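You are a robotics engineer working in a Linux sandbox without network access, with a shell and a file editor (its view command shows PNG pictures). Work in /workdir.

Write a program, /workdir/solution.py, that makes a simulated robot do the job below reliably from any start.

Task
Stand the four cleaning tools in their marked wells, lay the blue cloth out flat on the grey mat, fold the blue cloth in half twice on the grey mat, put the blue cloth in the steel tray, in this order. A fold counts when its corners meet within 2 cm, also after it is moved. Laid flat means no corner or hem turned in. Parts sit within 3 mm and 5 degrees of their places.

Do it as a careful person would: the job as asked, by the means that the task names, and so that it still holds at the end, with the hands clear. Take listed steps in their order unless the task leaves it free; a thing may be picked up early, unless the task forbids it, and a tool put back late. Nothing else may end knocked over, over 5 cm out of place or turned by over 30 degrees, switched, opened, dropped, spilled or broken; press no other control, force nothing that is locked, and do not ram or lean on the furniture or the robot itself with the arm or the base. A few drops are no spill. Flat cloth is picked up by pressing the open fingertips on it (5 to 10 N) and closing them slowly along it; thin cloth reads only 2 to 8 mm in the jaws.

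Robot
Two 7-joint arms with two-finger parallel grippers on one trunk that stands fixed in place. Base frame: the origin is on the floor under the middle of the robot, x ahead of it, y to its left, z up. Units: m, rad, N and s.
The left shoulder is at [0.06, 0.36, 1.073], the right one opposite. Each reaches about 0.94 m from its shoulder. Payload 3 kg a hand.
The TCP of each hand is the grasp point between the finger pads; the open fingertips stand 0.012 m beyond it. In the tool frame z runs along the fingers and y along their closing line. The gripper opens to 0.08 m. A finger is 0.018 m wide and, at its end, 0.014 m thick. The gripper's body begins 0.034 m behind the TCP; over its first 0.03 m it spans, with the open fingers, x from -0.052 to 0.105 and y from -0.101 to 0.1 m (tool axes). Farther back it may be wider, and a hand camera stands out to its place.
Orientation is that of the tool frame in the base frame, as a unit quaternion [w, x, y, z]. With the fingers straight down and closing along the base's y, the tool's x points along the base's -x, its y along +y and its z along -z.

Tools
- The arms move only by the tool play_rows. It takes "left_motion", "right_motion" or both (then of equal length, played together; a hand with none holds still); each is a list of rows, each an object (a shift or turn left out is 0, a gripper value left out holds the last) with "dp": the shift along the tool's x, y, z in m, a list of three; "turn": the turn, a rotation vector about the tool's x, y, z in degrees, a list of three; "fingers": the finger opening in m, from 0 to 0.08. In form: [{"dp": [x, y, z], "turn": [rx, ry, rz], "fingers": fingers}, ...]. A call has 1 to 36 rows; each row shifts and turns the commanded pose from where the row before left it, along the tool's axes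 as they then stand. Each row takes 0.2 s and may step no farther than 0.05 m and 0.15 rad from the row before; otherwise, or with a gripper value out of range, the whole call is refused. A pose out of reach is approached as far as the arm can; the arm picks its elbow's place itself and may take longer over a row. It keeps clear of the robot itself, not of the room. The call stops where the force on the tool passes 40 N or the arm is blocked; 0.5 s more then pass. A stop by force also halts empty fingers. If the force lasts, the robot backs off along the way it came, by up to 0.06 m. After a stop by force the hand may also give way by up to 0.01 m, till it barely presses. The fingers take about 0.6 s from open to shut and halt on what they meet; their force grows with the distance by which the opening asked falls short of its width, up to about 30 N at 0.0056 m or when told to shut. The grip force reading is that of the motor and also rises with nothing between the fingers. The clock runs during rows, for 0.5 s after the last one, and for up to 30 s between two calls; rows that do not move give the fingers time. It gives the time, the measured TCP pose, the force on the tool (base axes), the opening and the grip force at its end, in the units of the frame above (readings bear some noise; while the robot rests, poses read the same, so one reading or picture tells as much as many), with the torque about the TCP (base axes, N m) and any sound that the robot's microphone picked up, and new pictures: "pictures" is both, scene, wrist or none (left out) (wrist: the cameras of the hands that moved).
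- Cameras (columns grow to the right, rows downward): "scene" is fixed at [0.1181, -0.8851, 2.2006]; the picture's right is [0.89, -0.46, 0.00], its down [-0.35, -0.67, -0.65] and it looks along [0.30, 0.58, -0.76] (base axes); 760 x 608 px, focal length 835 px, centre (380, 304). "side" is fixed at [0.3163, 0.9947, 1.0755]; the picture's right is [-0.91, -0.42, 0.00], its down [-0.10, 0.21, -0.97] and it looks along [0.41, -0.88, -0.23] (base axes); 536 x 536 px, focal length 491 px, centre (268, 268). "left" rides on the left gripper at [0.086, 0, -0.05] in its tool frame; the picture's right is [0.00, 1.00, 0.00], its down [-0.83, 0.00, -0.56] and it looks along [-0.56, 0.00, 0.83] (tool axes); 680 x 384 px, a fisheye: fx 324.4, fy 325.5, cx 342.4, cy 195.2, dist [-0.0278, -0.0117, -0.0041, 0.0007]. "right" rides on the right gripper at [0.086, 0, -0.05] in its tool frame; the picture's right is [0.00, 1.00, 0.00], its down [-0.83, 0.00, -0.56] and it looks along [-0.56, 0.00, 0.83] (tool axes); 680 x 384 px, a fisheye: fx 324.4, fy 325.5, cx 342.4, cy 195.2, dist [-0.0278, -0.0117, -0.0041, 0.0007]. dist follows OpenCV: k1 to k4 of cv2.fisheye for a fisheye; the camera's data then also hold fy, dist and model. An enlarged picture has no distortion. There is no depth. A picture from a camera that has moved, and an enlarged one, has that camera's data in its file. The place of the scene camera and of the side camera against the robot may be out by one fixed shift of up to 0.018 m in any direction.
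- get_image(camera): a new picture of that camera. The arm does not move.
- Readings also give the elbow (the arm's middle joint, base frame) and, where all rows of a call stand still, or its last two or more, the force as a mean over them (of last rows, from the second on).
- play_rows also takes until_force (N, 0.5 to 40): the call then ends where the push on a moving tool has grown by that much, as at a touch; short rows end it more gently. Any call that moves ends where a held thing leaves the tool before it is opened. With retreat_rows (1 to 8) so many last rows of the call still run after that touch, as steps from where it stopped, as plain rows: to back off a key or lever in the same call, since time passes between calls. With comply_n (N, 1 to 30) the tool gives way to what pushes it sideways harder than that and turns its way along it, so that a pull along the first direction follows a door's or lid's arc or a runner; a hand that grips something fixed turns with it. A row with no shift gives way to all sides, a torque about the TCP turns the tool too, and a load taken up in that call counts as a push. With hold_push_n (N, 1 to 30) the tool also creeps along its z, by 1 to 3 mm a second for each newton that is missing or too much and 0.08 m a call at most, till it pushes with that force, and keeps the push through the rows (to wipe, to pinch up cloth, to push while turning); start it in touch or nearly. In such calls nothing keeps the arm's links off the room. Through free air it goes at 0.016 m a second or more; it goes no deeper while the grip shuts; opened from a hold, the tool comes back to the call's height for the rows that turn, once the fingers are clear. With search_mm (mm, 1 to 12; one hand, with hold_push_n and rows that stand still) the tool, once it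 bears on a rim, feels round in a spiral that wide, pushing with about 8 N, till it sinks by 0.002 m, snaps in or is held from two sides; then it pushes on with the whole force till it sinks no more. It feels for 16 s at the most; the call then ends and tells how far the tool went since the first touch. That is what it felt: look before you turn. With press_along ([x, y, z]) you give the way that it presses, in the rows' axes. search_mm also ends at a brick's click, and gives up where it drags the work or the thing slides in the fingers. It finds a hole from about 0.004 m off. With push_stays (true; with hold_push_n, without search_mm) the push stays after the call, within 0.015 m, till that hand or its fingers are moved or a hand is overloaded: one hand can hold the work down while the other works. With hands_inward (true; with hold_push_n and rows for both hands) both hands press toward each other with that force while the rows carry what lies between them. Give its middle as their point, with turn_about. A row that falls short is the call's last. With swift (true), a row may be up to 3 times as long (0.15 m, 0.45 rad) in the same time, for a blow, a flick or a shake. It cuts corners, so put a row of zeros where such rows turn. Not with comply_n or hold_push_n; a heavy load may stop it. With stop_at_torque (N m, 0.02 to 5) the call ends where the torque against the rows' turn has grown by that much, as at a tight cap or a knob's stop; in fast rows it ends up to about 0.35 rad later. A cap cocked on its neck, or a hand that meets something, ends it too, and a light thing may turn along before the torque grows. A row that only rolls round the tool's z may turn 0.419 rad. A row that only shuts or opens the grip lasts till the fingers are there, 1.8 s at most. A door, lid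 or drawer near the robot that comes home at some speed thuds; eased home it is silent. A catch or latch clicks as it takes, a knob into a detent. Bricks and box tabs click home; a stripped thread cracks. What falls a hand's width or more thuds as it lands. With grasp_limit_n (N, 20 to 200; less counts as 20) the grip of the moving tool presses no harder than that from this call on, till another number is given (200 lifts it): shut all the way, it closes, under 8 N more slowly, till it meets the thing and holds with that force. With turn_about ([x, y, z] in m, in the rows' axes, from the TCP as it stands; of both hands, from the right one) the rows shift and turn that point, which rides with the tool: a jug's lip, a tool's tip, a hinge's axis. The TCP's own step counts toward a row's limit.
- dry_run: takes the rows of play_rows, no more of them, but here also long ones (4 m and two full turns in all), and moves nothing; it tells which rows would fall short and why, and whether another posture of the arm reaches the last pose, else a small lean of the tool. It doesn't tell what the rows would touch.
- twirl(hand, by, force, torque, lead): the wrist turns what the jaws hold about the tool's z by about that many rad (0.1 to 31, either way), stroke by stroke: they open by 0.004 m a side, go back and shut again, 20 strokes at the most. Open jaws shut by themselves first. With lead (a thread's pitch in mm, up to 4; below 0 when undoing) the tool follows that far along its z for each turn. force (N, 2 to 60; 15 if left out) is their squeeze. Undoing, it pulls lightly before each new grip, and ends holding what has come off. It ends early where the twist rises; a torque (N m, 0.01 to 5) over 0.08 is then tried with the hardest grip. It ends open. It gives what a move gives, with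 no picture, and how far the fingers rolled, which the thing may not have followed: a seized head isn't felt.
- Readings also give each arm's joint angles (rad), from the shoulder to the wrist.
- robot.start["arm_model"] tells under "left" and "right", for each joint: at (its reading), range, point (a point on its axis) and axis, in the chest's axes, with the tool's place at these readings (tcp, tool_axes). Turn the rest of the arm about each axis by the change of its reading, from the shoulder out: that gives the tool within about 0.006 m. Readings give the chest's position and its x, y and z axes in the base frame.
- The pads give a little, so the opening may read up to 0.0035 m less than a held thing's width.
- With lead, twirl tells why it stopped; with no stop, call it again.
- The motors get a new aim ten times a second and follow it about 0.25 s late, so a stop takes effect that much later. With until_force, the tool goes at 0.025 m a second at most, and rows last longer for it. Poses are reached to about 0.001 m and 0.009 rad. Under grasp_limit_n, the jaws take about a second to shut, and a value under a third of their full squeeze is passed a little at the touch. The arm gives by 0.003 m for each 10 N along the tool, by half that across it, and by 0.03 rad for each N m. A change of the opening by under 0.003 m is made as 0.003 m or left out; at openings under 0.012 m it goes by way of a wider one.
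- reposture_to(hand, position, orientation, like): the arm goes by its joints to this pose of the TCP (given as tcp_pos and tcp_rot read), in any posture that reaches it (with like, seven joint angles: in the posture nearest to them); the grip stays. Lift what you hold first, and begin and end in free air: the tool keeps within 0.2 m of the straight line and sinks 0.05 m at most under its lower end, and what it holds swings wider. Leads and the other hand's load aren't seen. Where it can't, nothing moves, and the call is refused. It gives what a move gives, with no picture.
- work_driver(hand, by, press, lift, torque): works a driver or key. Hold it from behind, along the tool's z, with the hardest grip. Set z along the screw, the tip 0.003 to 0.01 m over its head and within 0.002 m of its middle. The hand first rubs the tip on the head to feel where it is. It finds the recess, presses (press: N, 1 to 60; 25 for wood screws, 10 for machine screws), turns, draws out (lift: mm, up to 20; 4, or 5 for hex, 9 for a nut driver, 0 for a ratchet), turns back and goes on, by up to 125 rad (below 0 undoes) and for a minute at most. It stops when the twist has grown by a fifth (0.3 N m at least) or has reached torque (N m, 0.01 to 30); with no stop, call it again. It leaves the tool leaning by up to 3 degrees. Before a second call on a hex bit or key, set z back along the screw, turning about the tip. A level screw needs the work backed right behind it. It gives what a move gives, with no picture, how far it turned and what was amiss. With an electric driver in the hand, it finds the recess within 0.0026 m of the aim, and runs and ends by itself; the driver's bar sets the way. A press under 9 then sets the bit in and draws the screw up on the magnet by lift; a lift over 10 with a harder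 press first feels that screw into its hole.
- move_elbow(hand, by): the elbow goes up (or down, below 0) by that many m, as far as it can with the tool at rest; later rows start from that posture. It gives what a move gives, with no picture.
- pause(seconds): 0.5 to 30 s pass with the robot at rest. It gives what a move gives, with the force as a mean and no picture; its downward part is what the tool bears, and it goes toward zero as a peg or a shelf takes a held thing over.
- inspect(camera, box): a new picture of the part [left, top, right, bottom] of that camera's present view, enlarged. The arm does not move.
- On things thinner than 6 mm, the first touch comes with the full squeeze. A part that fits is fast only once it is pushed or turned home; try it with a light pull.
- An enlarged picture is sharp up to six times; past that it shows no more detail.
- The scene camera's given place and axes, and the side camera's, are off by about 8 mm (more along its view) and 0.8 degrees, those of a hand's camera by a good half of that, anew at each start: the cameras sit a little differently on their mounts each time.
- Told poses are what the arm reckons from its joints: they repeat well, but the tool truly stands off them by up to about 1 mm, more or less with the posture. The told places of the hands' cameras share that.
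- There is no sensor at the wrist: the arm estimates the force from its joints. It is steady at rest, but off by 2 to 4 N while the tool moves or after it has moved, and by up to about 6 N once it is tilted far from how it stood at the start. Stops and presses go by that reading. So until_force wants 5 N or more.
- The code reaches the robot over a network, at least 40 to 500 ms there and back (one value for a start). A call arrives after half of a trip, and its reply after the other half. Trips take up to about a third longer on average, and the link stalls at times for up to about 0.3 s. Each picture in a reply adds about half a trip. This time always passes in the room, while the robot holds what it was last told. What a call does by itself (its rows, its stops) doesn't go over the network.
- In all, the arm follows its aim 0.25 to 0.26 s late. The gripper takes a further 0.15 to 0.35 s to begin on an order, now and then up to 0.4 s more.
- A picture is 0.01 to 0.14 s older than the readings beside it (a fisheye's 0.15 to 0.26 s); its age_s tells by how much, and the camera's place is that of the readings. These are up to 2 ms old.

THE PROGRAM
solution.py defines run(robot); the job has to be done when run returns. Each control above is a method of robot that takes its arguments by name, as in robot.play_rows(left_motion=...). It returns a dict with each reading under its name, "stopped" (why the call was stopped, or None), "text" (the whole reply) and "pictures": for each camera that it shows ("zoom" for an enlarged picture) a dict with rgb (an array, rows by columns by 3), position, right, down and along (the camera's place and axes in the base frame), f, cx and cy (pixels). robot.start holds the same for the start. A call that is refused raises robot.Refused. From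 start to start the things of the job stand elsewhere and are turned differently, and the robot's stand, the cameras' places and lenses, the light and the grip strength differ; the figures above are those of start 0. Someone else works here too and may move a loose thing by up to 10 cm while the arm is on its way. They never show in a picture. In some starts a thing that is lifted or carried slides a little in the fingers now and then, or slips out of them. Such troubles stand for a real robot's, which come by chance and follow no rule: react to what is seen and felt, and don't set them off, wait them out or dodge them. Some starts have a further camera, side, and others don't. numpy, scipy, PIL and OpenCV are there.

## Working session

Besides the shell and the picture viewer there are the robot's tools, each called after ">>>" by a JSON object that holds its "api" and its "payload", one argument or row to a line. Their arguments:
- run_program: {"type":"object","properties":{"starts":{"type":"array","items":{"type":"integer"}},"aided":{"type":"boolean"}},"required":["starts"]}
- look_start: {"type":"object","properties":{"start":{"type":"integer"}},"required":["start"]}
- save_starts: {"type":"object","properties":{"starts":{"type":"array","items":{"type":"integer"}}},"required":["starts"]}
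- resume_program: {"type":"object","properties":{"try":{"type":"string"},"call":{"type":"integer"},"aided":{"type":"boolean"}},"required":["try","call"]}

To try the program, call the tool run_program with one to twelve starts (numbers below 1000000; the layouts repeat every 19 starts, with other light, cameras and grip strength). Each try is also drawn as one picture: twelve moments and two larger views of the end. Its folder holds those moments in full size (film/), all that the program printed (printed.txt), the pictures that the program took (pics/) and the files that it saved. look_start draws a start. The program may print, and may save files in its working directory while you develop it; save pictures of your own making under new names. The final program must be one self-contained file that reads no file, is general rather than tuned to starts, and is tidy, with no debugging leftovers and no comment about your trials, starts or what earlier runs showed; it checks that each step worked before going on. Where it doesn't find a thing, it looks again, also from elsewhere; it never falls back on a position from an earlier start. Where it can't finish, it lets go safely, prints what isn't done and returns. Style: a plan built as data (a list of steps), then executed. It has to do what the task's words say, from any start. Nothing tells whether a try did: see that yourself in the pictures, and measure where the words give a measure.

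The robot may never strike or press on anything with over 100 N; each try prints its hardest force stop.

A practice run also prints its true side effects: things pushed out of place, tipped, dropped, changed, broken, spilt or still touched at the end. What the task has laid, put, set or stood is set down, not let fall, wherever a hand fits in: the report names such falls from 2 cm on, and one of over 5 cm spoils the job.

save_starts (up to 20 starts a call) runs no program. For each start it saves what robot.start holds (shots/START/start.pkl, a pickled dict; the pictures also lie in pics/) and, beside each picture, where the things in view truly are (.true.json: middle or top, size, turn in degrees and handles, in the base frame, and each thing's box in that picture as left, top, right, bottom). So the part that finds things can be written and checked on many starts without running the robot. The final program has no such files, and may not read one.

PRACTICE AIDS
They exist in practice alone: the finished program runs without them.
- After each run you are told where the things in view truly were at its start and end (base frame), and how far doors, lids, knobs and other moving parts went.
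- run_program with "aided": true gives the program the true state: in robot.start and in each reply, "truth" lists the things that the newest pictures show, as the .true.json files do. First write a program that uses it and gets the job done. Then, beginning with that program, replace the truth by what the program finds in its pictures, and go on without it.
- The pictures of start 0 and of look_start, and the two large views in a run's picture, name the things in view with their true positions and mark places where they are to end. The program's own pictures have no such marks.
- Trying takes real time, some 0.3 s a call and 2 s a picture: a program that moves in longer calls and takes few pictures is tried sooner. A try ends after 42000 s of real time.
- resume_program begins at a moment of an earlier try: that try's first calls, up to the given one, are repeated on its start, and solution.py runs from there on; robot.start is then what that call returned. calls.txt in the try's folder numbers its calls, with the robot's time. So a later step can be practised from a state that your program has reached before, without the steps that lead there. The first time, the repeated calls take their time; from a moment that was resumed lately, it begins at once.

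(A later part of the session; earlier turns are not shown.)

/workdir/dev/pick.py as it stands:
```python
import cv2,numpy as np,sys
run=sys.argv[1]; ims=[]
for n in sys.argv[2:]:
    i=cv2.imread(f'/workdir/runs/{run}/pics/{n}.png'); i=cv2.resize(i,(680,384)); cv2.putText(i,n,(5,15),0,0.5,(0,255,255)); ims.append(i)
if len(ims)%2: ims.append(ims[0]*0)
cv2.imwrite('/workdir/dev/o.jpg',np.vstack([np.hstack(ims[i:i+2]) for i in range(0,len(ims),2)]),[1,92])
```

```bash
cd /workdir && ls runs/088_start2001/pics | grep png | tr '\n' ' '; cat dev/p/50_rack.py
```

```text
000_left.png 000_right.png 000_scene.png 000_side.png 005_left.png 008_left.png 010_left.png 013_left.png 015_left.png 018_left.png 022_left.png 024_left.png 027_left.png 030_left.png 039_left.png 041_left.png 048_left.png 051_left.png 060_left.png 062_left.png 070_left.png 073_left.png 081_left.png 084_left.png 088_left.png 091_left.png 095_left.png 098_left.png 102_left.png 105_left.png 112_left.png 114_left.png 116_left.png 120_left.png 122_left.png 124_left.png 128_left.png 130_left.png 132_left.png 136_left.png 150_left.png 158_left.png 166_left.png 168_left.png 170_left.png 173_left.png 181_left.png 183_left.png 190_left.png 193_left.png 195_left.png 197_left.png 202_left.png 204_left.png 206_left.png 210_left.png 212_left.png 214_left.png 218_left.png 221_left.png 223_left.png 226_left.png 228_left.png 231_left.png 235_left.png 237_left.png 239_left.png 243_left.png 245_left.png 247_left.png 251_left.png 253_left.png 256_left.png 259_left.png 261_left.png 263_left.png 268_left.png 270_left.png 272_left.png 275_left.png 277_left.png 280_left.png 284_left.png 286_left.png 288_left.png 291_left.png 294_left.png 296_left.png 300_left.png 302_left.png 304_left.png 308_left.png 310_left.png 312_left.png #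 ---------------------------------------------------------------------------- standing the tools

TOOL_SEARCHES = (   # views, and the middle and reach of the area searched, from the middle of the mat
    ((Pose(vec(0.1, 0.26, 0.3), 90), Pose(vec(-0.12, 0.26, 0.3), 90), Pose(vec(-0.16, 0.35, 0.3), 0)),
     vec(0.05, 0.33, 0), (0.3, 0.18)),
    ((Pose(vec(0.02, 0.35, 0.32), 0), Pose(vec(0, 0.36, 0.32), -90), Pose(vec(-0.16, 0.36, 0.32), -90)),
     vec(0.05, 0.24, 0), (0.32, 0.32)),
    ((Pose(vec(-0.2, 0.05, 0.36), 0), Pose(vec(0, 0.05, 0.36), 0), Pose(vec(0, 0.1, 0.36), -90),
      Pose(vec(0, 0.46, 0.36), 90), Pose(vec(-0.15, 0.5, 0.36), 0)),
     vec(0.05, 0.2, 0), (0.34, 0.55)),
)
CLOSE_VIEWS = (Pose(vec(0, 0.02, 0.19), -90), Pose(vec(0, 0, 0.19), 0), Pose(vec(0, -0.02, 0.19), 80))
ABOVE_RIM = (0.026, 1)  # the heights on a tool that show when it stands in its well
OVER_TOOLS = 0.15       # a height at which the fingers pass over all the tools
BODY = vec(-0.052, 0, -0.3), vec(0.105, 0.101, -0.034)


def clearance(pose, opening, points):
    """The least distance between the hand and some points; below 0 if one is inside."""
    local = (points - pose.at) @ pose.axes
    local[:, 1] = abs(local[:, 1])
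    flare = 0.5 * np.clip(FINGERTIP - local[:, 2:], 0, 0.046) * Y
    finger = vec(-0.01, opening / 2, -0.034), vec(0.01, opening / 2 + 0.014, FINGERTIP) + flare
    gaps = [np.maximum(low - local, local - high) for low, high in (BODY, finger)]
    return min((np.linalg.norm(gap.clip(0), axis=1) + gap.max(1).clip(None, 0)).min() for gap in gaps)


def lowest(pose):
    """The height of the lowest corner of the hand's body."""
    return min((pose.at + pose.axes @ vec(end[0], 0, BODY[1][2]))[2] for end in BODY)


def setting_pose(goal, held, yaw):
    """The pose in which the hand gives a held tool a stance."""
    plumb = Pose(np.zeros(3), yaw)
    axes = Rotation.align_vectors([goal.axis], [held.in_room(plumb).axis])[0].as_matrix() @ plumb.axes
    return Pose.of(goal.foot - axes @ held.foot, axes, yaw)


def distance_to_line(points, start, end):
    along = np.clip((points - start) @ (end - start) / np.sum((end - start) ** 2), 0, 1)
    return np.linalg.norm(points - start - np.outer(along, end - start), axis=1).min()


class Racking:
    """Stands the tools in their wells, with the left hand."""

    def __init__(self, arms, scene):
        self.arms, self.scene = arms, scene

    @property
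    def pose(self):
        return self.arms.pose("left")

    def seat(self, tool):
        return Stance(self.scene.wells[tool] + WELL_FLOOR * Z, Z)

    def seated(self, tool):
        return tool in self.scene.stances and np.allclose(self.scene.stances[tool].foot, self.seat(tool).foot)

    def grounded(self, foot):
        """An upright stance on the bench, on the mat or on the plate that bears the wells."""
        wells = np.array(list(self.scene.wells.values()))
        on_plate = ((wells.min(0) - 0.035 < foot) & (foot < wells.max(0) + 0.035))[:2].all()
        on_mat = (abs(foot - self.scene.mat) < MAT_HALF)[:2].all()
        return Stance(level(foot) + (WELL_FLOOR * on_plate + MAT_TOP * on_mat) * Z, Z)

    def travel(self, goal, fingers=None):
        """Goes over the tools to a pose, and turns only where the leaflet is well away."""
        line = self.scene.mat[0] + 0.1
        start, end = (pose.at_height(max(pose.at[2], OVER_TOOLS + 0.0015 * np.linalg.norm(pose.tilt)))
                      for pose in (self.pose, goal))
        way = [start] + [pose.moved(min(0, line - pose.at[0]) * X) for pose in (start, end)] + [end, goal]
        self.arms.follow({"left": way}, [1] * len(way), fingers)

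    def feel_way(self, goal, force, step=0.005):
        """Goes slowly to a pose; tells whether the hand met something on the way."""
        count = int(np.linalg.norm(goal.at - self.pose.at) / step) + 1
        return self.arms.play(self.arms.rows({"left": [goal]}, [count]), until_force=force) is not None

    def note(self, tool, views, grid):
        """Looks for a tool in some views; tells whether it was found."""
        seat = self.seat(tool)
        if best_match(views, tool, seat[None], ABOVE_RIM)[1] > 0.35:
            self.travel(Pose(seat.at(0.16), 80), WIDE_OPEN)
            if self.sight(tool, seat, 0.008, ABOVE_RIM):
                self.scene.stances[tool] = seat
                return True
        stance, score = find_tool(views, tool, grid)
        self.scene.stances.pop(tool, None)
        if score > 1.05:
            self.scene.stances[tool] = self.grounded(stance.foot) if stance.upright else stance
        return score > 1.05

    def find_tools(self):
        """Finds the tools that are not in their wells yet, from more and more places if need be."""
        mat, views = self.scene.mat, []
        missing = [tool for tool in TOOLS if not self.seated(tool)]
        for poses, middle, reach in TOOL_SEARCHES:
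            if missing:
                self.travel(self.arms.in_reach("left", poses[0].moved(mat)), WIDE_OPEN)
                views += look_round(self.arms, "left", mat, poses)
                missing = [tool for tool in missing if not self.note(tool, views, Grid(mat + middle, *reach, 0.004))]

    def inspect(self, tool):
        """Measures a fallen tool from close above it."""
        middle = level(self.scene.stances[tool].at(tool.length / 2))
        over = middle + min(0, self.scene.mat[0] + 0.1 - middle[0]) * X
        self.travel(self.arms.in_reach("left", CLOSE_VIEWS[0].moved(over)), WIDE_OPEN)
        if not self.note(tool, look_round(self.arms, "left", over, CLOSE_VIEWS), Grid(middle, 0.09, 0.09, 0.003)):
            raise Trouble(f"the {tool.name} is not where it was")

    def rate(self, pose, opening, stance, obstacles):
        """How good a pose is for taking or setting down a tool: by the room round the hand,
        the camera's sight of the tool and the turn of the wrist."""
        above = pose.moved(0.06 * Z)
        reachable = self.arms.reaches("left", pose) and self.arms.reaches("left", above)
        if not reachable or self.arms.allowed_yaw("left", pose) != pose.yaw:
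            return -np.inf
        room = min(clearance(pose.moved(lift * Z), opening, obstacles) for lift in (0, 0.025, 0.06))
        sight = distance_to_line(obstacles, stance.foot + 0.03 * stance.axis, above.at + above.axes @ CAMERA)
        return 100 * min(room, 0.008) + 10 * min(room, 0.02) + 10 * min(sight, 0.02) - abs(pose.yaw) / 1500

    def plan(self, tool):
        """(rating, pose for taking an upright tool, yaw for setting it into its well)."""
        stance, seat, obstacles, plans = self.scene.stances[tool], self.seat(tool), self.scene.obstacles(tool), []
        for pitch in (0, 6, -6, 12, -12, 18, -18, 24, -24):
            grips = [Pose(stance.foot + tool.grip * Z, yaw).leant(pitch, yaw) for yaw in range(-195, 120, 15)]
            held = stance.in_hand(grips[0])
            taking, grip = max(((self.rate(grip, tool.opening, stance, obstacles), grip) for grip in grips),
                               key=itemgetter(0))
            setting, yaw = max((self.rate(setting_pose(seat, held, other.yaw), tool.opening, seat, obstacles)
                                - abs(other.yaw - grip.yaw) / 1500, other.yaw) for other in grips)
            plans.append((min(taking, setting) + 0.1 * max(taking, setting) - abs(pitch) / 80, grip, yaw))
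        return max(plans, key=itemgetter(0))

    def sight(self, tool, stance, reach, heights=WHOLE):
        """Measures a tool again from where the hand is; gives None if it is not about there."""
        view = self.arms.look("left")
        found = fit_level([view], tool, stance, heights, reach + 0.003)
        there = paint_match(view, tool, found[None], heights)[0] > 0.6 and apart(found.foot, stance.foot) < reach
        return found if there else None

    def take(self, tool, grip, opening, hover):
        """Grips a tool, feeling the way down from a height, and gives its stance in the hand."""
        stance = self.scene.stances[tool]
        held = stance.in_hand(grip)
        self.travel(grip.moved((hover + 0.02) * Z), WIDE_OPEN)
        stance = self.sight(tool, stance, 0.01)
        if not stance:
            raise Trouble(f"the {tool.name} is not where it was")
        grip = grip.to(stance.foot - grip.axes @ held.foot)
        self.arms.move({"left": grip.moved(hover * Z)}, fingers=opening)
        self.arms.set_fingers(["left"], opening)
        if self.feel_way(grip, 6) and self.pose.at[2] > min(grip.at[2] + 0.01, 0.03):
            raise Trouble(f"the hand met something on its way down to the {tool.name}")
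        self.arms.set_fingers(["left"], 0)
        if not 0.004 < self.arms.opening("left") < opening - 0.008:
            raise Trouble(f"the fingers missed the {tool.name}")
        return held

    def look_at_held(self, tool, held):
        """Checks that the tool is still in the hand; gives its stance there, and the view."""
        view = self.arms.look("left")
        if self.arms.opening("left") < 0.002:
            raise Trouble(f"the {tool.name} slipped out of the fingers")
        return fit_held(view, tool, self.pose, held), view

    def route(self, tool, held, end):
        """The lowest and shortest clear way for a held tool, from here to over a pose."""
        obstacles = self.scene.obstacles(tool)

        def clear(start, goal):
            poses = [start.blend(goal, share) for share in np.linspace(0, 1, 20)]
            return all(clearance(pose, tool.opening - 0.016, obstacles) > 0.008
                       and distance_to_line(obstacles, held.in_room(pose).foot + tool.radius_above(0) * Z, pose.at)
                       > tool.radius_above(0) + 0.007 for pose in poses)

        for height in (0.038, 0.135):
            start, goal = (pose.moved((height - held.in_room(pose).foot[2]) * Z) for pose in (self.pose, end))
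            shifts = sorted(Grid(np.zeros(3), 0.12, 0.12, 0.04).points.reshape(-1, 3), key=np.linalg.norm)
            for shift, share in itertools.product(shifts, (0.5, 0, 1)):
                turned_so = start.blend(goal, share)
                via = turned_so.to(start.blend(goal, 0.5).at + shift)
                if self.arms.reaches("left", via) and clear(start, via) and clear(via, goal):
                    return [start, via, goal]
        return [start, start.blend(goal, 0.5), goal]

    def carry(self, tool, held, end):
        start, via, goal = self.route(tool, held, end)
        self.arms.move({"left": start}, 0.015)
        legs = [int(apart(one.at, other.at) / 0.02) + 1 for one, other in ((start, via), (via, goal))]
        self.arms.follow({"left": [via, goal]}, legs)

    def insert(self, tool, held, yaw):
        """Lowers the tool into its well, and aims anew after each touch of the rim.
        Gives the tool's stance in the hand, and whether it went in."""
        seat = self.seat(tool)
        for miss in (0 * X, 0 * X, *(0.0015 * heading(yaw + turn) for turn in (0, 180, 90, 270))):
            held, _ = self.look_at_held(tool, held)
            self.arms.move({"left": setting_pose(seat, held, yaw).moved(0.028 * Z)}, 0.015)
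            held, view = self.look_at_held(tool, held)
            foot = fit_level([view], tool, held.in_room(self.pose), (0, 0.03)).foot
            well, _ = find_well([view], tool, seat.foot, (0.003, 0.003), 0.0002, level(view.camera()[0] - foot))
            self.arms.move({"left": self.pose.moved(level(well - foot) + miss - 0.004 * Z)}, 0.002)
            self.feel_way(self.pose.moved((WELL_FLOOR - 0.003 - held.in_room(self.pose).foot[2]) * Z), 9, 0.003)
            if held.in_room(self.pose).foot[2] < WELL_FLOOR + 0.007:
                return held, True
            self.arms.move({"left": self.pose.moved(0.014 * Z)}, 0.007)
        return held, False

    def let_go(self, tool):
        self.arms.set_fingers(["left"], tool.opening)
        self.arms.move({"left": self.pose.moved(0.06 * Z)}, 0.02)
        self.arms.set_fingers(["left"], WIDE_OPEN)

    def stand_in_well(self, tool, grip, yaw):
        origin = self.scene.stances[tool]
        held = self.take(tool, grip, tool.opening, 0.05)
        self.carry(tool, held, setting_pose(self.seat(tool), held, yaw))
        held, went_in = self.insert(tool, held, yaw)
        if not went_in:
            back = setting_pose(origin, held, grip.yaw)
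            self.carry(tool, held, back)
            self.feel_way(back.moved(-0.01 * Z), 6)
        self.let_go(tool)
        if not self.sight(tool, self.seat(tool), 0.008, ABOVE_RIM):
            raise Trouble(f"the {tool.name} did not go into its well")
        self.scene.stances[tool] = self.seat(tool)

    def grips_on_fallen(self, tool, stance, heights, pitches):
        """(rating, grip, opening) for grips across a fallen tool."""
        obstacles = self.scene.obstacles(tool)
        for height, turn, pitch in itertools.product(heights, range(-360, 361, 180), pitches):
            at, yaw = stance.at(height), bearing(stance.axis) + turn
            grip = Pose(level(at) + max(at[2], 0.018) * Z, yaw).leant(pitch, yaw)
            opening = 2 * tool.radius_near(height) + 0.018
            if lowest(grip) > 0.006:
                rating = min(self.rate(grip, opening, stance, obstacles), 0.8)
                yield rating - abs(height - 0.035) - abs(pitch) / 900, grip, opening

    def places_on_mat(self, tool):
        """(rating, stance) for standing a tool on the mat, or laying it where it can be stood up from."""
        obstacles = self.scene.obstacles(tool)
        for x, y in itertools.product((-0.12, -0.04), (0.06, 0, -0.06)):
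            spot = self.scene.mat + vec(x, y, MAT_TOP)
            room = min(0.15, distance_to_line(obstacles, spot, spot + 0.01 * X)) - 0.1 * abs(y) + 0.01 * x
            yield 0.4 + room, Stance(spot, Z)
            for turn in (-90, 90):
                axis = heading(bearing(spot - SHOULDER["left"]) + turn)
                lying = Stance(spot + tool.radius_above(0) * Z - tool.length / 2 * axis, axis)
                if any(rating > 0.6 and lying.in_hand(grip).axis[0] < 0
                       for rating, grip, _ in self.grips_on_fallen(tool, lying, [tool.grip], [-42])):
                    yield room, lying

    def rescues(self, tool):
        """Ways to take a fallen tool to the mat, as (rating, grip, opening, pose for letting go).
        It is stood up where the grip allows that, and else laid down to be gripped anew."""
        stance, places = self.scene.stances[tool], list(self.places_on_mat(tool))
        grips = self.grips_on_fallen(tool, stance, (tool.grip, 0.045, 0.03, 0.012), (0, 17, -14, -28, -42))
        for (rating, grip, opening), (bonus, goal) in itertools.product([g for g in grips if g[0] > -2], places):
            held, outward = stance.in_hand(grip), bearing(goal.foot - SHOULDER["left"])
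            for end in (setting_pose(goal, held, outward + turn) for turn in (-90, 90)):
                if lowest(end) > 0.006 and np.linalg.norm(end.tilt) < 55 and self.arms.reaches("left", end):
                    yield rating + bonus, grip, opening, end

    def rescue(self, tool):
        self.inspect(tool)
        if self.scene.stances[tool].upright:
            return
        rating, grip, opening, end = max(self.rescues(tool), key=itemgetter(0), default=(-np.inf,) * 4)
        if rating < -1:
            raise Trouble(f"there is no room to take the fallen {tool.name}")
        held = self.take(tool, grip, opening, 0.11)
        self.arms.move({"left": self.pose.moved(0.06 * Z)}, 0.015)
        self.travel(end.moved(0.025 * Z))
        self.feel_way(end.moved(-0.01 * Z), 6, 0.003)
        stance = held.in_room(self.pose)
        self.scene.stances[tool] = self.grounded(stance.foot) if stance.upright else stance
        self.arms.move({"left": self.pose.moved(0.001 * Z)})
        self.arms.set_fingers(["left"], min(WIDE_OPEN, opening + 0.02))
        self.arms.move({"left": self.pose.moved(-0.05 * self.pose.axes[:, 2])}, 0.015)

    def next_move(self):
        waiting = [tool for tool in self.scene.stances if not self.seated(tool)]
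        fallen = [tool for tool in waiting if not self.scene.stances[tool].upright]
        plans = [(tool, *self.plan(tool)) for tool in waiting if tool not in fallen]
        tool, rating, grip, yaw = max(plans, key=lambda plan: min(plan[1], 1.1) - plan[0].length,
                                      default=(None, -1, None, None))
        if fallen and (rating < 0 or max((way[0] for way in self.rescues(fallen[0])), default=0) > 0.45):
            self.rescue(fallen[0])
        elif rating < 0:
            raise Trouble(f"there is no room to take the {tool.name}")
        else:
            self.stand_in_well(tool, grip, yaw)

    def stand_all(self):
        self.find_tools()
        for _ in range(3 * len(TOOLS)):
            if not all(map(self.seated, self.scene.stances)):
                self.next_move()
        missing = [tool.name for tool in TOOLS if not self.seated(tool)]
        if missing:
            raise Trouble(f"the {missing[0]} is not in its well")

    def recover(self):
        """Frees the hand after trouble, without letting anything fall."""
        if self.arms.opening("left") > 0.003 and self.arms.reply["left_grasp_force"] > 10:
            self.feel_way(self.pose.at_height(0.015), 6)
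        self.arms.set_fingers(["left"], np.clip(self.arms.opening("left") + 0.016, 0.04, WIDE_OPEN))
        self.arms.rise(["left"], OVER_TOOLS + 0.03)
```

View /workdir/runs/088_start2001/film.png

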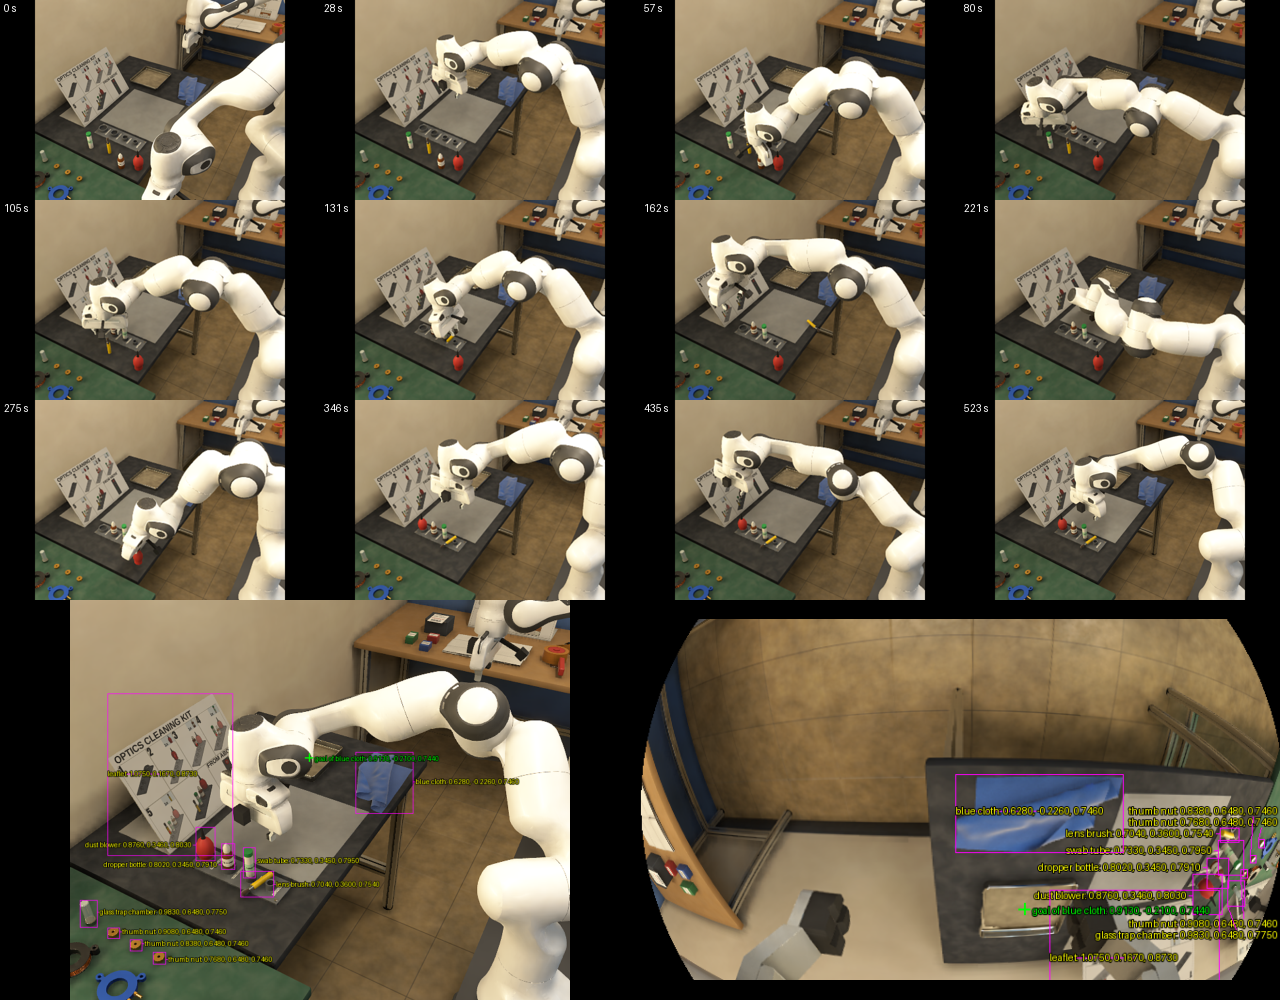

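```bash
cd /workdir && cat dev/p/30_tools.py
```

```text
# ---------------------------------------------------------------------------- finding tools and wells

@dataclass(frozen=True)
class Paint:
    """A colour by its hue, and by its ranges of saturation and brightness (the mat's is 1)."""
    hue: float
    leeway: float
    saturation: tuple
    light: tuple

    @property
    def weight(self):
        """How much it tells: white is found in many other places."""
        return 1.0 if self.saturation[0] else 0.35

    def likeness(self, colours):
        light = brightness(colours) + 1e-6
        red, green, blue = np.moveaxis(colours, -1, 0) / (3 * light)
        a, b = red - (green + blue) / 2, 0.866 * (green - blue)
        off = wrap(np.degrees(np.arctan2(b, a)) - self.hue) / self.leeway
        saturation = np.hypot(a, b)
        paler = (saturation - saturation.clip(*self.saturation)) / (0.012 + 0.12 * self.saturation[0])
        darker = np.log(light / light.clip(*self.light)) / 0.14
        return np.exp(-np.square(off * off) - paler * paler - darker * darker)


RED = Paint(3, 10, (0.28, 1), (0.18, 1.1))
BROWN = Paint(23, 11, (0.2, 1), (0.12, 0.8))
YELLOW = Paint(56, 18, (0.17, 1), (0.28, 1.5))
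GREEN = Paint(131, 14, (0.18, 1), (0.22, 1.1))
MINT = Paint(130, 42, (0.04, 0.1), (0.55, 1.7))
WHITE = Paint(0, 999, (0, 0.055), (0.62, 2.5))


@dataclass(frozen=True)
class Tool:
    """A round tool, as bands from its foot up: (top height, lower radius, upper radius, paint)."""
    name: str
    grip: float         # the height at which the fingers take it
    bands: tuple

    @property
    def length(self):
        return self.bands[-1][0]

    @property
    def foot_radius(self):
        return self.bands[0][1]

    @property
    def opening(self):
        """How far the fingers open to pass down on both sides of it."""
        return 2 * self.radius_above(self.grip - FINGERTIP) + 0.016

    @property
    def mark(self):
        """The most colourful of its paints."""
        return max((band[3] for band in self.bands if band[3]), key=lambda paint: paint.saturation)

    def slices(self, step):
        """(height, radius, slope of the wall, paint) all along the tool."""
        bottom = 0
        for top, lower, upper, paint in self.bands:
            count, slope = int((top - bottom) / step) + 1, (upper - lower) / (top - bottom)
            for rise in (top - bottom) * (np.arange(count) + 0.5) / count:
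                yield bottom + rise, lower + slope * rise, slope, paint
            bottom = top

    def rings(self):
        """(height, radius, paint, 1 if the paint lies above and else -1) where the colour changes."""
        yield 0.0013, self.foot_radius, self.bands[0][3], 1
        for (height, *_, below), (_, radius, _, above) in zip(self.bands, self.bands[1:]):
            if above is not below:
                yield (height, radius, below, -1) if above in (None, WHITE) else (height, radius, above, 1)

    def radius_above(self, height):
        return max(radius for at, radius, *_ in self.slices(0.002) if at > height)

    def radius_near(self, height):
        return max(radius for at, radius, *_ in self.slices(0.002) if abs(at - height) < 0.016)

    def surface(self, stance):
        """Points all over the tool, for keeping clear of it."""
        first = unit(np.cross(stance.axis, vec(0.3, 0.9, 0.3)))
        around = turned(np.outer(range(0, 360, 60), stance.axis)) @ first
        circles = [part[:2] for part in self.slices(0.008)] + [(self.length, self.bands[-1][2])]
        return np.concatenate([stance.foot + height * stance.axis + radius * around for height, radius in circles])


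TOOLS = (
    Tool("dust blower", 0.0925, (
        (0.020, 0.019, 0.019, RED), (0.027, 0.019, 0.0215, RED), (0.034, 0.0215, 0.023, RED),
        (0.043, 0.023, 0.0237, RED), (0.052, 0.0237, 0.023, RED), (0.061, 0.023, 0.0205, RED),
        (0.070, 0.0205, 0.0157, RED), (0.078, 0.0157, 0.007, RED), (0.115, 0.0057, 0.002, None))),
    Tool("dropper bottle", 0.077, (
        (0.0245, 0.015, 0.015, BROWN), (0.0507, 0.0153, 0.0153, WHITE), (0.057, 0.015, 0.015, BROWN),
        (0.0653, 0.015, 0.009, BROWN), (0.078, 0.009, 0.009, WHITE), (0.090, 0.009, 0.003, WHITE))),
    Tool("swab tube", 0.090, (
        (0.0357, 0.011, 0.011, WHITE), (0.0606, 0.0113, 0.0113, MINT), (0.086, 0.011, 0.011, WHITE),
        (0.098, 0.012, 0.012, GREEN))),
    Tool("lens brush", 0.0725, (
        (0.064, 0.008, 0.008, YELLOW), (0.077, 0.0054, 0.0054, None), (0.092, 0.005, 0.0075, None),
        (0.103, 0.0075, 0.004, None))),
)
WELL_RIM = 0.024
WELL_FLOOR = 0.006
WELL_ROOM = 0.003       # from a tool's foot to the middle of its well's wall
WHOLE = (0, 1)          # the range of heights on a tool that takes in all of it


@dataclass(frozen=True)
class Stance:
    """Where a tool's foot is and which way its top points; or many such guesses."""
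    foot: np.ndarray
    axis: np.ndarray

    def __getitem__(self, index):
        return Stance(self.foot[index], self.axis[index])

    @property
    def upright(self):
        return self.axis[2] > 0.97

    def at(self, height):
        return self.foot + height * self.axis

    @staticmethod
    def all_of(feet, axes):
        feet, axes = np.broadcast_arrays(feet, axes)
        return Stance(feet.reshape(-1, 3), axes.reshape(-1, 3))

    def shifted(self, reach, step):
        return Stance.all_of(Grid(self.foot, reach, reach, step).points, self.axis)

    def in_hand(self, pose):
        return Stance((self.foot - pose.at) @ pose.axes, self.axis @ pose.axes)

    def in_room(self, pose):
        return Stance(pose.at + self.foot @ pose.axes.T, self.axis @ pose.axes.T)

    def seen_from(self, view):
        """Unit vectors across the tool: toward the camera and sideways."""
        side = unit(np.cross(self.axis, view.camera()[0] - self.foot))
        return np.cross(side, self.axis), side


def paint_match(view, tool, guesses, heights=WHOLE):
    """How well the tool's paints show on each guess and not beside it; nan if out of sight."""
    front, side = guesses.seen_from(view)
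    scores, in_sight = {}, []
    for height, radius, _, paint in tool.slices(0.0095):
        if paint and heights[0] <= height < heights[1]:
            middle = guesses.at(height)
            points = np.stack([middle + radius * (0.87 * front + k * 0.5 * side) for k in (-1, 1)]
                              + [middle + k * (1.2 * radius + 0.005) * side for k in (-1, 1)], 1)
            like = paint.likeness(view.colours(points))
            scores.setdefault(paint, []).append(like[:, :2].mean(1) * (1 - 0.6 * paint.weight * like[:, 2:].mean(1)))
            in_sight.append(view.shows(middle))
    score = np.average([np.log(np.mean(part, 0) + 0.05) for part in scores.values()], 0,
                       [paint.weight for paint in scores])
    return np.where(np.all(in_sight, 0), np.exp(score), np.nan)


def edge_match(view, tool, guesses, heights=WHOLE, sides=(-1, 1)):
    """How sharply the tool's paints end at each guess's outline and rings."""
    camera, (front, side) = view.camera()[0], guesses.seen_from(view)
    distance, above = (((camera - guesses.foot) * way).sum(1, keepdims=True) for way in (front, guesses.axis))
    edges = []      # (height, offset from the axis, direction into the paint, paint)
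    for height, radius, slope, paint in tool.slices(0.007):
        forward = ((radius + slope * (above - height)) / distance).clip(-1, 1)
        for k in sides if paint else ():
            outward = forward * front + k * np.sqrt(1 - forward ** 2) * side
            edges.append((height, radius * outward, unit(slope * guesses.axis - outward), paint))
    for height, radius, paint, way in tool.rings():
        for angle in np.radians(np.linspace(-55, 55, 11)):
            outward = np.cos(angle) * front + np.sin(angle) * side
            along = np.cross(guesses.axis, outward)
            inward = way * unit(np.cross(camera - guesses.at(height) - radius * outward, along))
            edges.append((height, radius * outward, inward, paint))
    edges = [edge for edge in edges if heights[0] <= edge[0] < heights[1]]
    points = np.stack([guesses.at(height) + out for height, out, *_ in edges], 1)
    inward = np.stack([edge[2] for edge in edges], 1) * np.linalg.norm(camera - points, axis=-1, keepdims=True)
    deep, inner, outer = (view.colours(points + angle * inward) for angle in (0.009, 0.0025, -0.0025))
    like = np.stack([edge[3].likeness(deep[:, k]) for k, edge in enumerate(edges)], 1)
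    change = np.linalg.norm(outer - deep, axis=-1) - np.linalg.norm(inner - deep, axis=-1)
    return ((0.2 + like) * np.tanh(change / 0.3) * view.shows(points)).mean(1)


def match(view, tool, guesses, heights=WHOLE):
    return np.nan_to_num(paint_match(view, tool, guesses, heights)) + edge_match(view, tool, guesses, heights)


def best_match(views, tool, guesses, heights=WHOLE):
    """The guess whose paints fit best, and how well; the worst of three or more views is excused."""
    scores = np.sort([paint_match(view, tool, guesses, heights) for view in views], 0)
    count = np.isfinite(scores).sum(0)
    scores[0, count > 2] = np.nan
    score = np.nansum(scores, 0) / np.maximum(count - (count > 2), min(2, len(views)))
    return guesses[np.argmax(score)], score.max()


def fit_level(views, tool, stance, heights=WHOLE, reach=0.004):
    """Shifts a stance a little, without raising or turning it, onto the tool's outline."""
    for reach, step in ((reach, 0.0006), (0.0009, 0.00015)):
        guesses = stance.shifted(reach, step)
        stance = guesses[np.argmax(sum(match(view, tool, guesses, heights) for view in views))]
    return stance


def fit_freely(views, tool, stance):
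    """Moves both ends of a stance onto the tool, in smaller and smaller steps."""
    chance = np.random.default_rng(0)
    for spread in np.geomspace(0.006, 0.0004, 14):
        ends = np.array([stance.foot, stance.foot + tool.length * stance.axis])
        ends = ends + spread * (chance.normal(size=(400, 1, 3)) + chance.normal(size=(400, 2, 3))) / 2
        guesses = Stance(ends[:, 0], unit(ends[:, 1] - ends[:, 0]))
        stance = guesses[np.argmax(sum(match(view, tool, guesses) for view in views))]
    return stance


def fit_held(view, tool, pose, held):
    """The stance in the hand of a tool that may have slid or swung between the fingers.
    It is taken to be unchanged unless another stance fits clearly better."""
    height = -held.foot @ held.axis
    pivot, best, scores = held.foot + height * held.axis, np.zeros(3), []
    for steps, counts in (((0.0005, 0.4, 0.0005), (2, 2, 3)), ((0.001, 0.7, 0.0007), (18, 20, 2)),
                          ((0.0003, 0.15, 0.0002), (4, 5, 4))):
        changes = best + steps * np.array(list(itertools.product(*(range(-n, n + 1) for n in counts))))
        slide, swing, aside = changes.T[..., None]
        axes = turned(swing * Y) @ held.axis
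        guesses = Stance(pivot + aside * Y - (height + slide) * axes, axes)
        score = edge_match(view, tool, guesses.in_room(pose), (0, tool.grip - 0.003), sides=())
        best = changes[np.argmax(score)]
        scores.append(score.max())
    return Stance(guesses.foot[np.argmax(score)] - best[2] * Y, axes[np.argmax(score)]) \
        if scores[-1] > 1.2 * scores[0] else held


def right_way_round(views, tool, stance):
    """Where the paints look alike from both ends, the bare part tells which is the top."""
    bare = [height for height, *_, paint in tool.slices(0.004) if not paint]

    def merit(guess):
        middles = guess.foot + np.outer(bare, guess.axis)
        changes = [[0]]
        for view in views:
            side = 0.011 * guess.seen_from(view)[1]
            around = view.colours(middles + np.array([side, -side, 0.045 * guess.axis])[:, None])
            changes.append(np.linalg.norm(around - view.colours(middles), axis=-1).min(0)[view.shows(middles)])
        return 2 * np.concatenate(changes).clip(0, 0.4).mean() + outline_score(views, tool, guess)

    if not bare:
        return stance
    return max(stance, fit_freely(views, tool, Stance(stance.at(bare[0]), -stance.axis)), key=merit)


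def outline_score(views, tool, stance):
    return np.mean([edge_match(view, tool, stance[None])[0] for view in views])


def fallen_guesses(views, tool, grid):
    """Sets of stances near where the tool's colour shows: first lying, then propped up."""
    shown = np.mean([tool.mark.likeness(view.colours(grid.points + 0.012 * Z)) * view.shows(grid.points)
                     for view in views], 0)
    nearby = grid.points[cv2.dilate(shown, np.ones((25, 25))) > min(0.3, 0.9 * shown.max())]
    for slope in np.radians([0, 20, -20]):
        axes = np.array([np.cos(slope) * heading(angle) + np.sin(slope) * Z for angle in range(0, 360, 12)])
        height = tool.radius_above(0) * np.cos(slope) + tool.length / 2 * abs(np.sin(slope))
        middles = nearby[::len(nearby) // 2000 + 1, None] + height * Z
        yield Stance.all_of(middles - tool.length / 2 * axes, axes)


def find_tool(views, tool, grid):
    """A tool's stance, upright or fallen, and how well it shows: 1 at the least for a true find."""
    found, colour_fit = (None, 0), 0
    for tries, guesses in enumerate(itertools.chain([Stance.all_of(grid.points, Z)],
                                                    fallen_guesses(views, tool, grid))):
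        stance, score = best_match(views, tool, guesses)
        if score > max(0.3, colour_fit - 0.3):
            clear = [view for view in views if paint_match(view, tool, stance[None])[0] > 0.25]
            stance = (fit_freely if tries else fit_level)(clear, tool, stance)
            if stance.axis[2] < 0.5:
                stance = right_way_round(clear, tool, stance)
            score = max(score, best_match(views, tool, stance[None])[1])
            merit = score + outline_score(clear, tool, stance) - 0.04 * tries
            if merit > found[1] and min(stance.foot[2], stance.at(tool.length)[2]) > -0.008:
                found, colour_fit = (stance, merit), score
        if found[1] > 1.55:
            break
    return found


def find_well(views, tool, centre, reach, step, half=np.zeros(3)):
    """The middle of the light rim that suits a tool's foot, and how clearly it shows.
    Given a direction, only the half of the rim on that side is used."""
    radius = tool.foot_radius + WELL_ROOM
    size = radius + 0.005
    grid = Grid(level(centre) + WELL_RIM * Z, reach[0] + size, reach[1] + size, step)
    around = Grid(np.zeros(3), size, size, step).points
    ring = np.linalg.norm(around, axis=-1) - radius
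    parts = [np.exp(-((ring - offset) / 0.0008) ** 2) * (around @ half >= 0) for offset in (0, -0.003, 0.003)]
    light = np.nan_to_num(np.log(mosaic(views, grid, brightness).clip(0.3, 1.25)))
    rim, inside, outside = (cv2.filter2D(light, -1, part / part.sum()) for part in parts)
    score = rim - 0.5 * (inside + outside) - 0.2 * abs(inside - outside)
    score[(abs(grid.points - centre)[..., :2] > reach).any(-1)] = -1
    return level(grid.best(score)), score.max()
```

```bash
cd /workdir && python3 dev/pick.py 088_start2001 081_left 084_left 132_left 136_left 150_left 158_left 166_left 173_left; sed -n 110,150p runs/088_start2001/calls.txt | awk '{printf "%s:%s ",$1,$2}'; ls runs/088_start2001/film; for n in 132 136 150 158 166 168 170 173; do cat runs/088_start2001/pics/${n}_left.json | cut -c1-150; echo; done
```

```text
110:200.6 111:201.3 112:202.7 113:203.4 114:208.4 115:209.6 116:211.2 117:217.4 118:220.1 119:220.9 120:222.0 121:223.6 122:230.0 123:230.8 124:232.1 125:232.9 126:235.6 127:236.8 128:238.0 129:240.9 130:241.7 131:243.2 132:244.2 133:245.1 134:246.2 135:250.6 136:251.3 137:252.1 138:254.5 139:256.0 140:259.2 141:259.9 142:265.7 143:266.5 144:268.1 145:268.8 146:271.6 147:272.7 148:274.5 149:278.7 150:279.4 00_0s.png
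01_28s.png
02_57s.png
03_80s.png
04_105s.png
05_131s.png
06_162s.png
07_221s.png
08_275s.png
09_346s.png
10_435s.png
11_523s.png
{"position": [0.5381, 0.0303, 0.9792], "right": [-0.9616, 0.2745, -0.0015], "down": [0.2257, 0.7938, 0.5647], "along": [0.1562, 0.5427, -0.8253], "f":

{"position": [0.5703, 0.131, 0.9819], "right": [-0.376, -0.9267, -0.0011], "down": [-0.9179, 0.3726, -0.1364], "along": [0.1269, -0.0503, -0.9906], "f

{"position": [0.6412, 0.1166, 0.9334], "right": [0.0002, 1.0, -0.0017], "down": [0.8244, 0.0007, 0.566], "along": [0.566, -0.0014, -0.8244], "f": 324.

{"position": [0.5857, 0.3449, 0.9], "right": [0.0005, 1.0, -0.0008], "down": [0.8246, 0.0001, 0.5658], "along": [0.5658, -0.0009, -0.8246], "f": 324.4

{"position": [0.8592, 0.289, 1.0883], "right": [-0.9849, 0.0026, -0.1728], "down": [-0.0951, 0.8266, 0.5548], "along": [0.1442, 0.5628, -0.8139], "f":

{"position": [0.6468, 0.2887, 1.0887], "right": [-1.0, 0.0014, -0.0035], "down": [-0.0008, 0.826, 0.5636], "along": [0.0037, 0.5636, -0.826], "f": 324

{"position": [0.5219, 0.465, 1.0903], "right": [-0.0026, 1.0, 0.002], "down": [0.8291, 0.001, 0.559], "along": [0.559, 0.0032, -0.8291], "f": 324.4, "

{"position": [0.4825, 0.4601, 0.9316], "right": [-0.0009, 1.0, -0.0012], "down": [0.6869, 0.0015, 0.7268], "along": [0.7268, -0.0002, -0.6869], "f": 3
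```

View /workdir/dev/o.jpg

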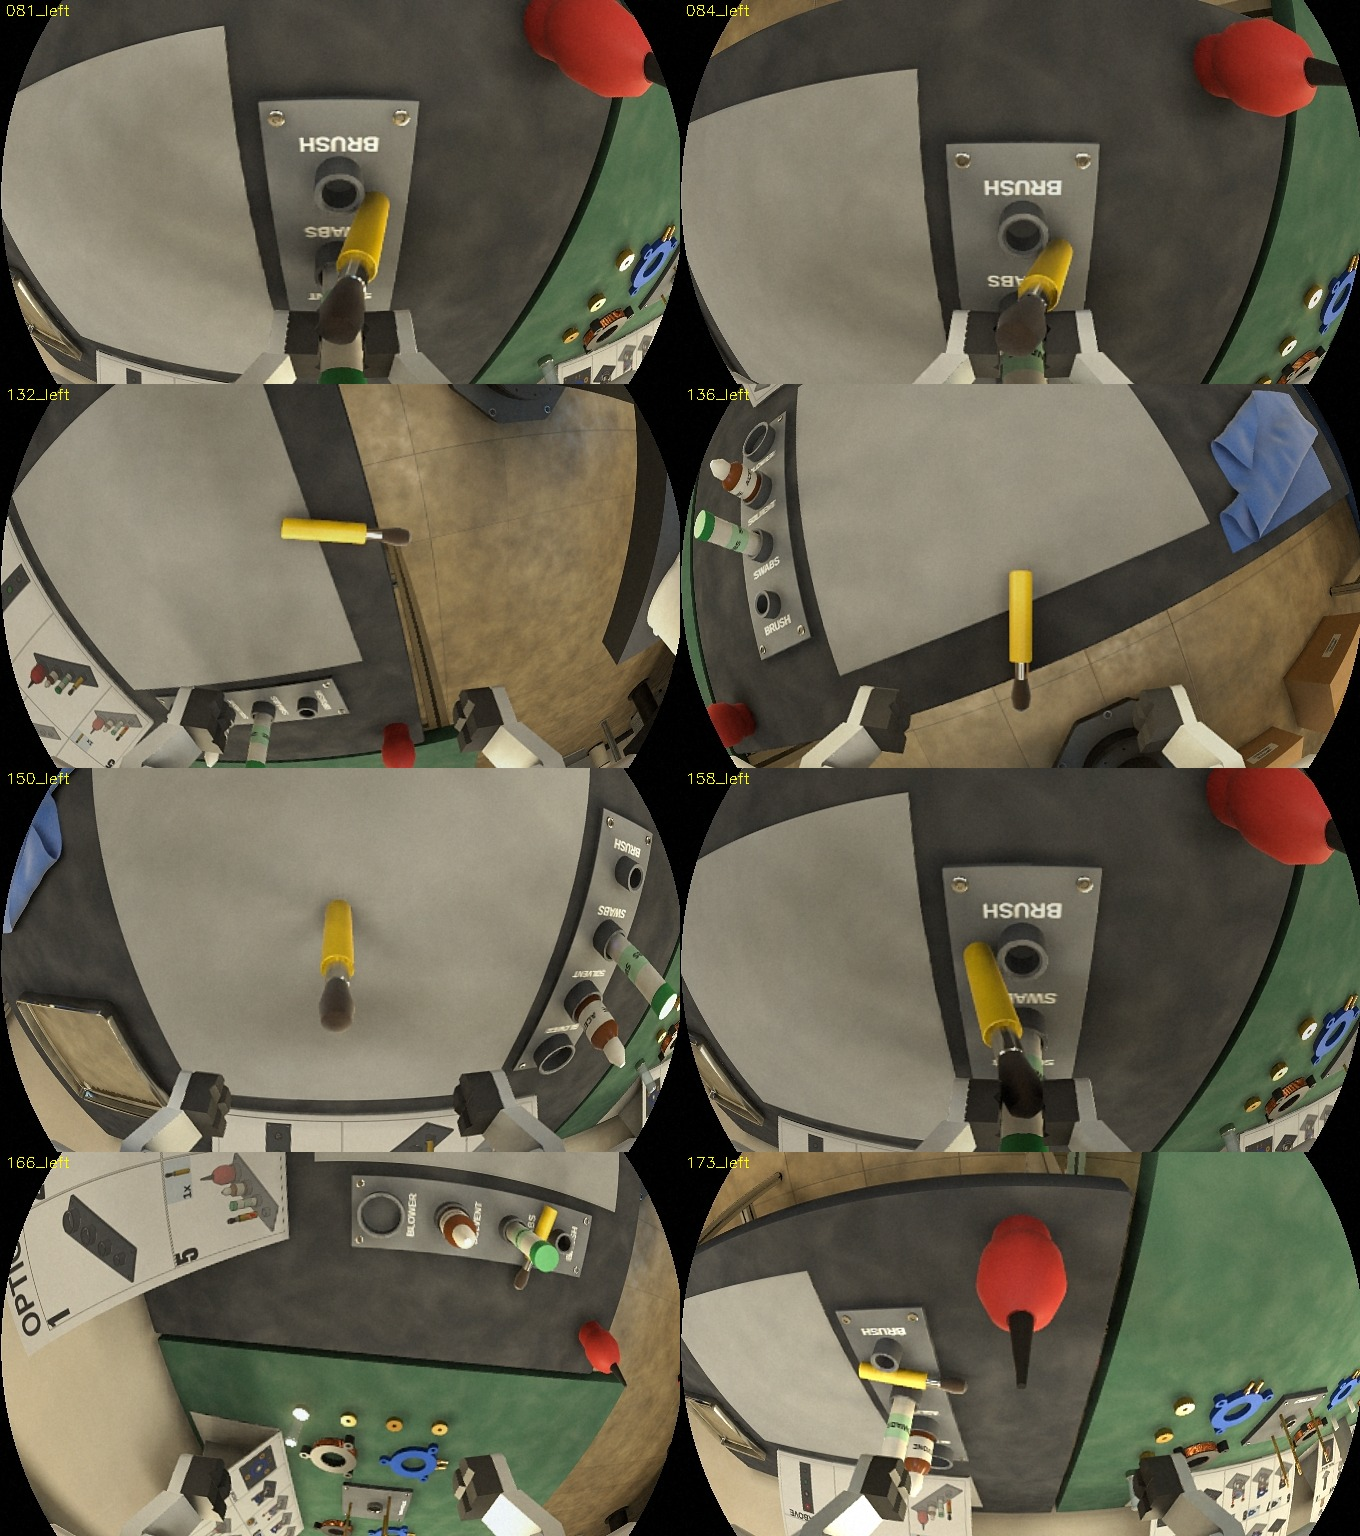

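```bash
cd /workdir && ls runs/088_start253/pics | grep left.png | tr '\n' ' ' | cut -c1-400; python3 - <<'E'
import cv2,numpy as np
L=[('2001','073'),('2001','081'),('2001','084'),('2001','150'),('2001','158'),('253','073'),('253','081'),('253','084')]
ims=[]
for r,n in L:
    i=cv2.imread(f'/workdir/runs/088_start{r}/pics/{n}_left.png')
    if i is None: i=np.zeros((384,680,3),np.uint8)
    i=cv2.resize(i[124:384,250:430],None,fx=2.3,fy=2.3,interpolation=cv2.INTER_CUBIC); cv2.putText(i,r+' '+n,(5,15),0,0.5,(0,255,255)); ims.append(i)
cv2.imwrite('/workdir/dev/o.jpg',np.vstack([np.hstack(ims[i:i+4]) for i in range(0,8,4)]),[1,90])
E
```

```text
000_left.png 005_left.png 008_left.png 010_left.png 013_left.png 015_left.png 018_left.png 022_left.png 024_left.png 027_left.png 030_left.png 039_left.png 041_left.png 048_left.png 051_left.png 060_left.png 062_left.png 070_left.png 073_left.png 081_left.png 084_left.png 091_left.png 094_left.png 102_left.png 104_left.png 111_left.png 137_left.png 155_left.png 165_left.png 171_left.png 179_left.p
```

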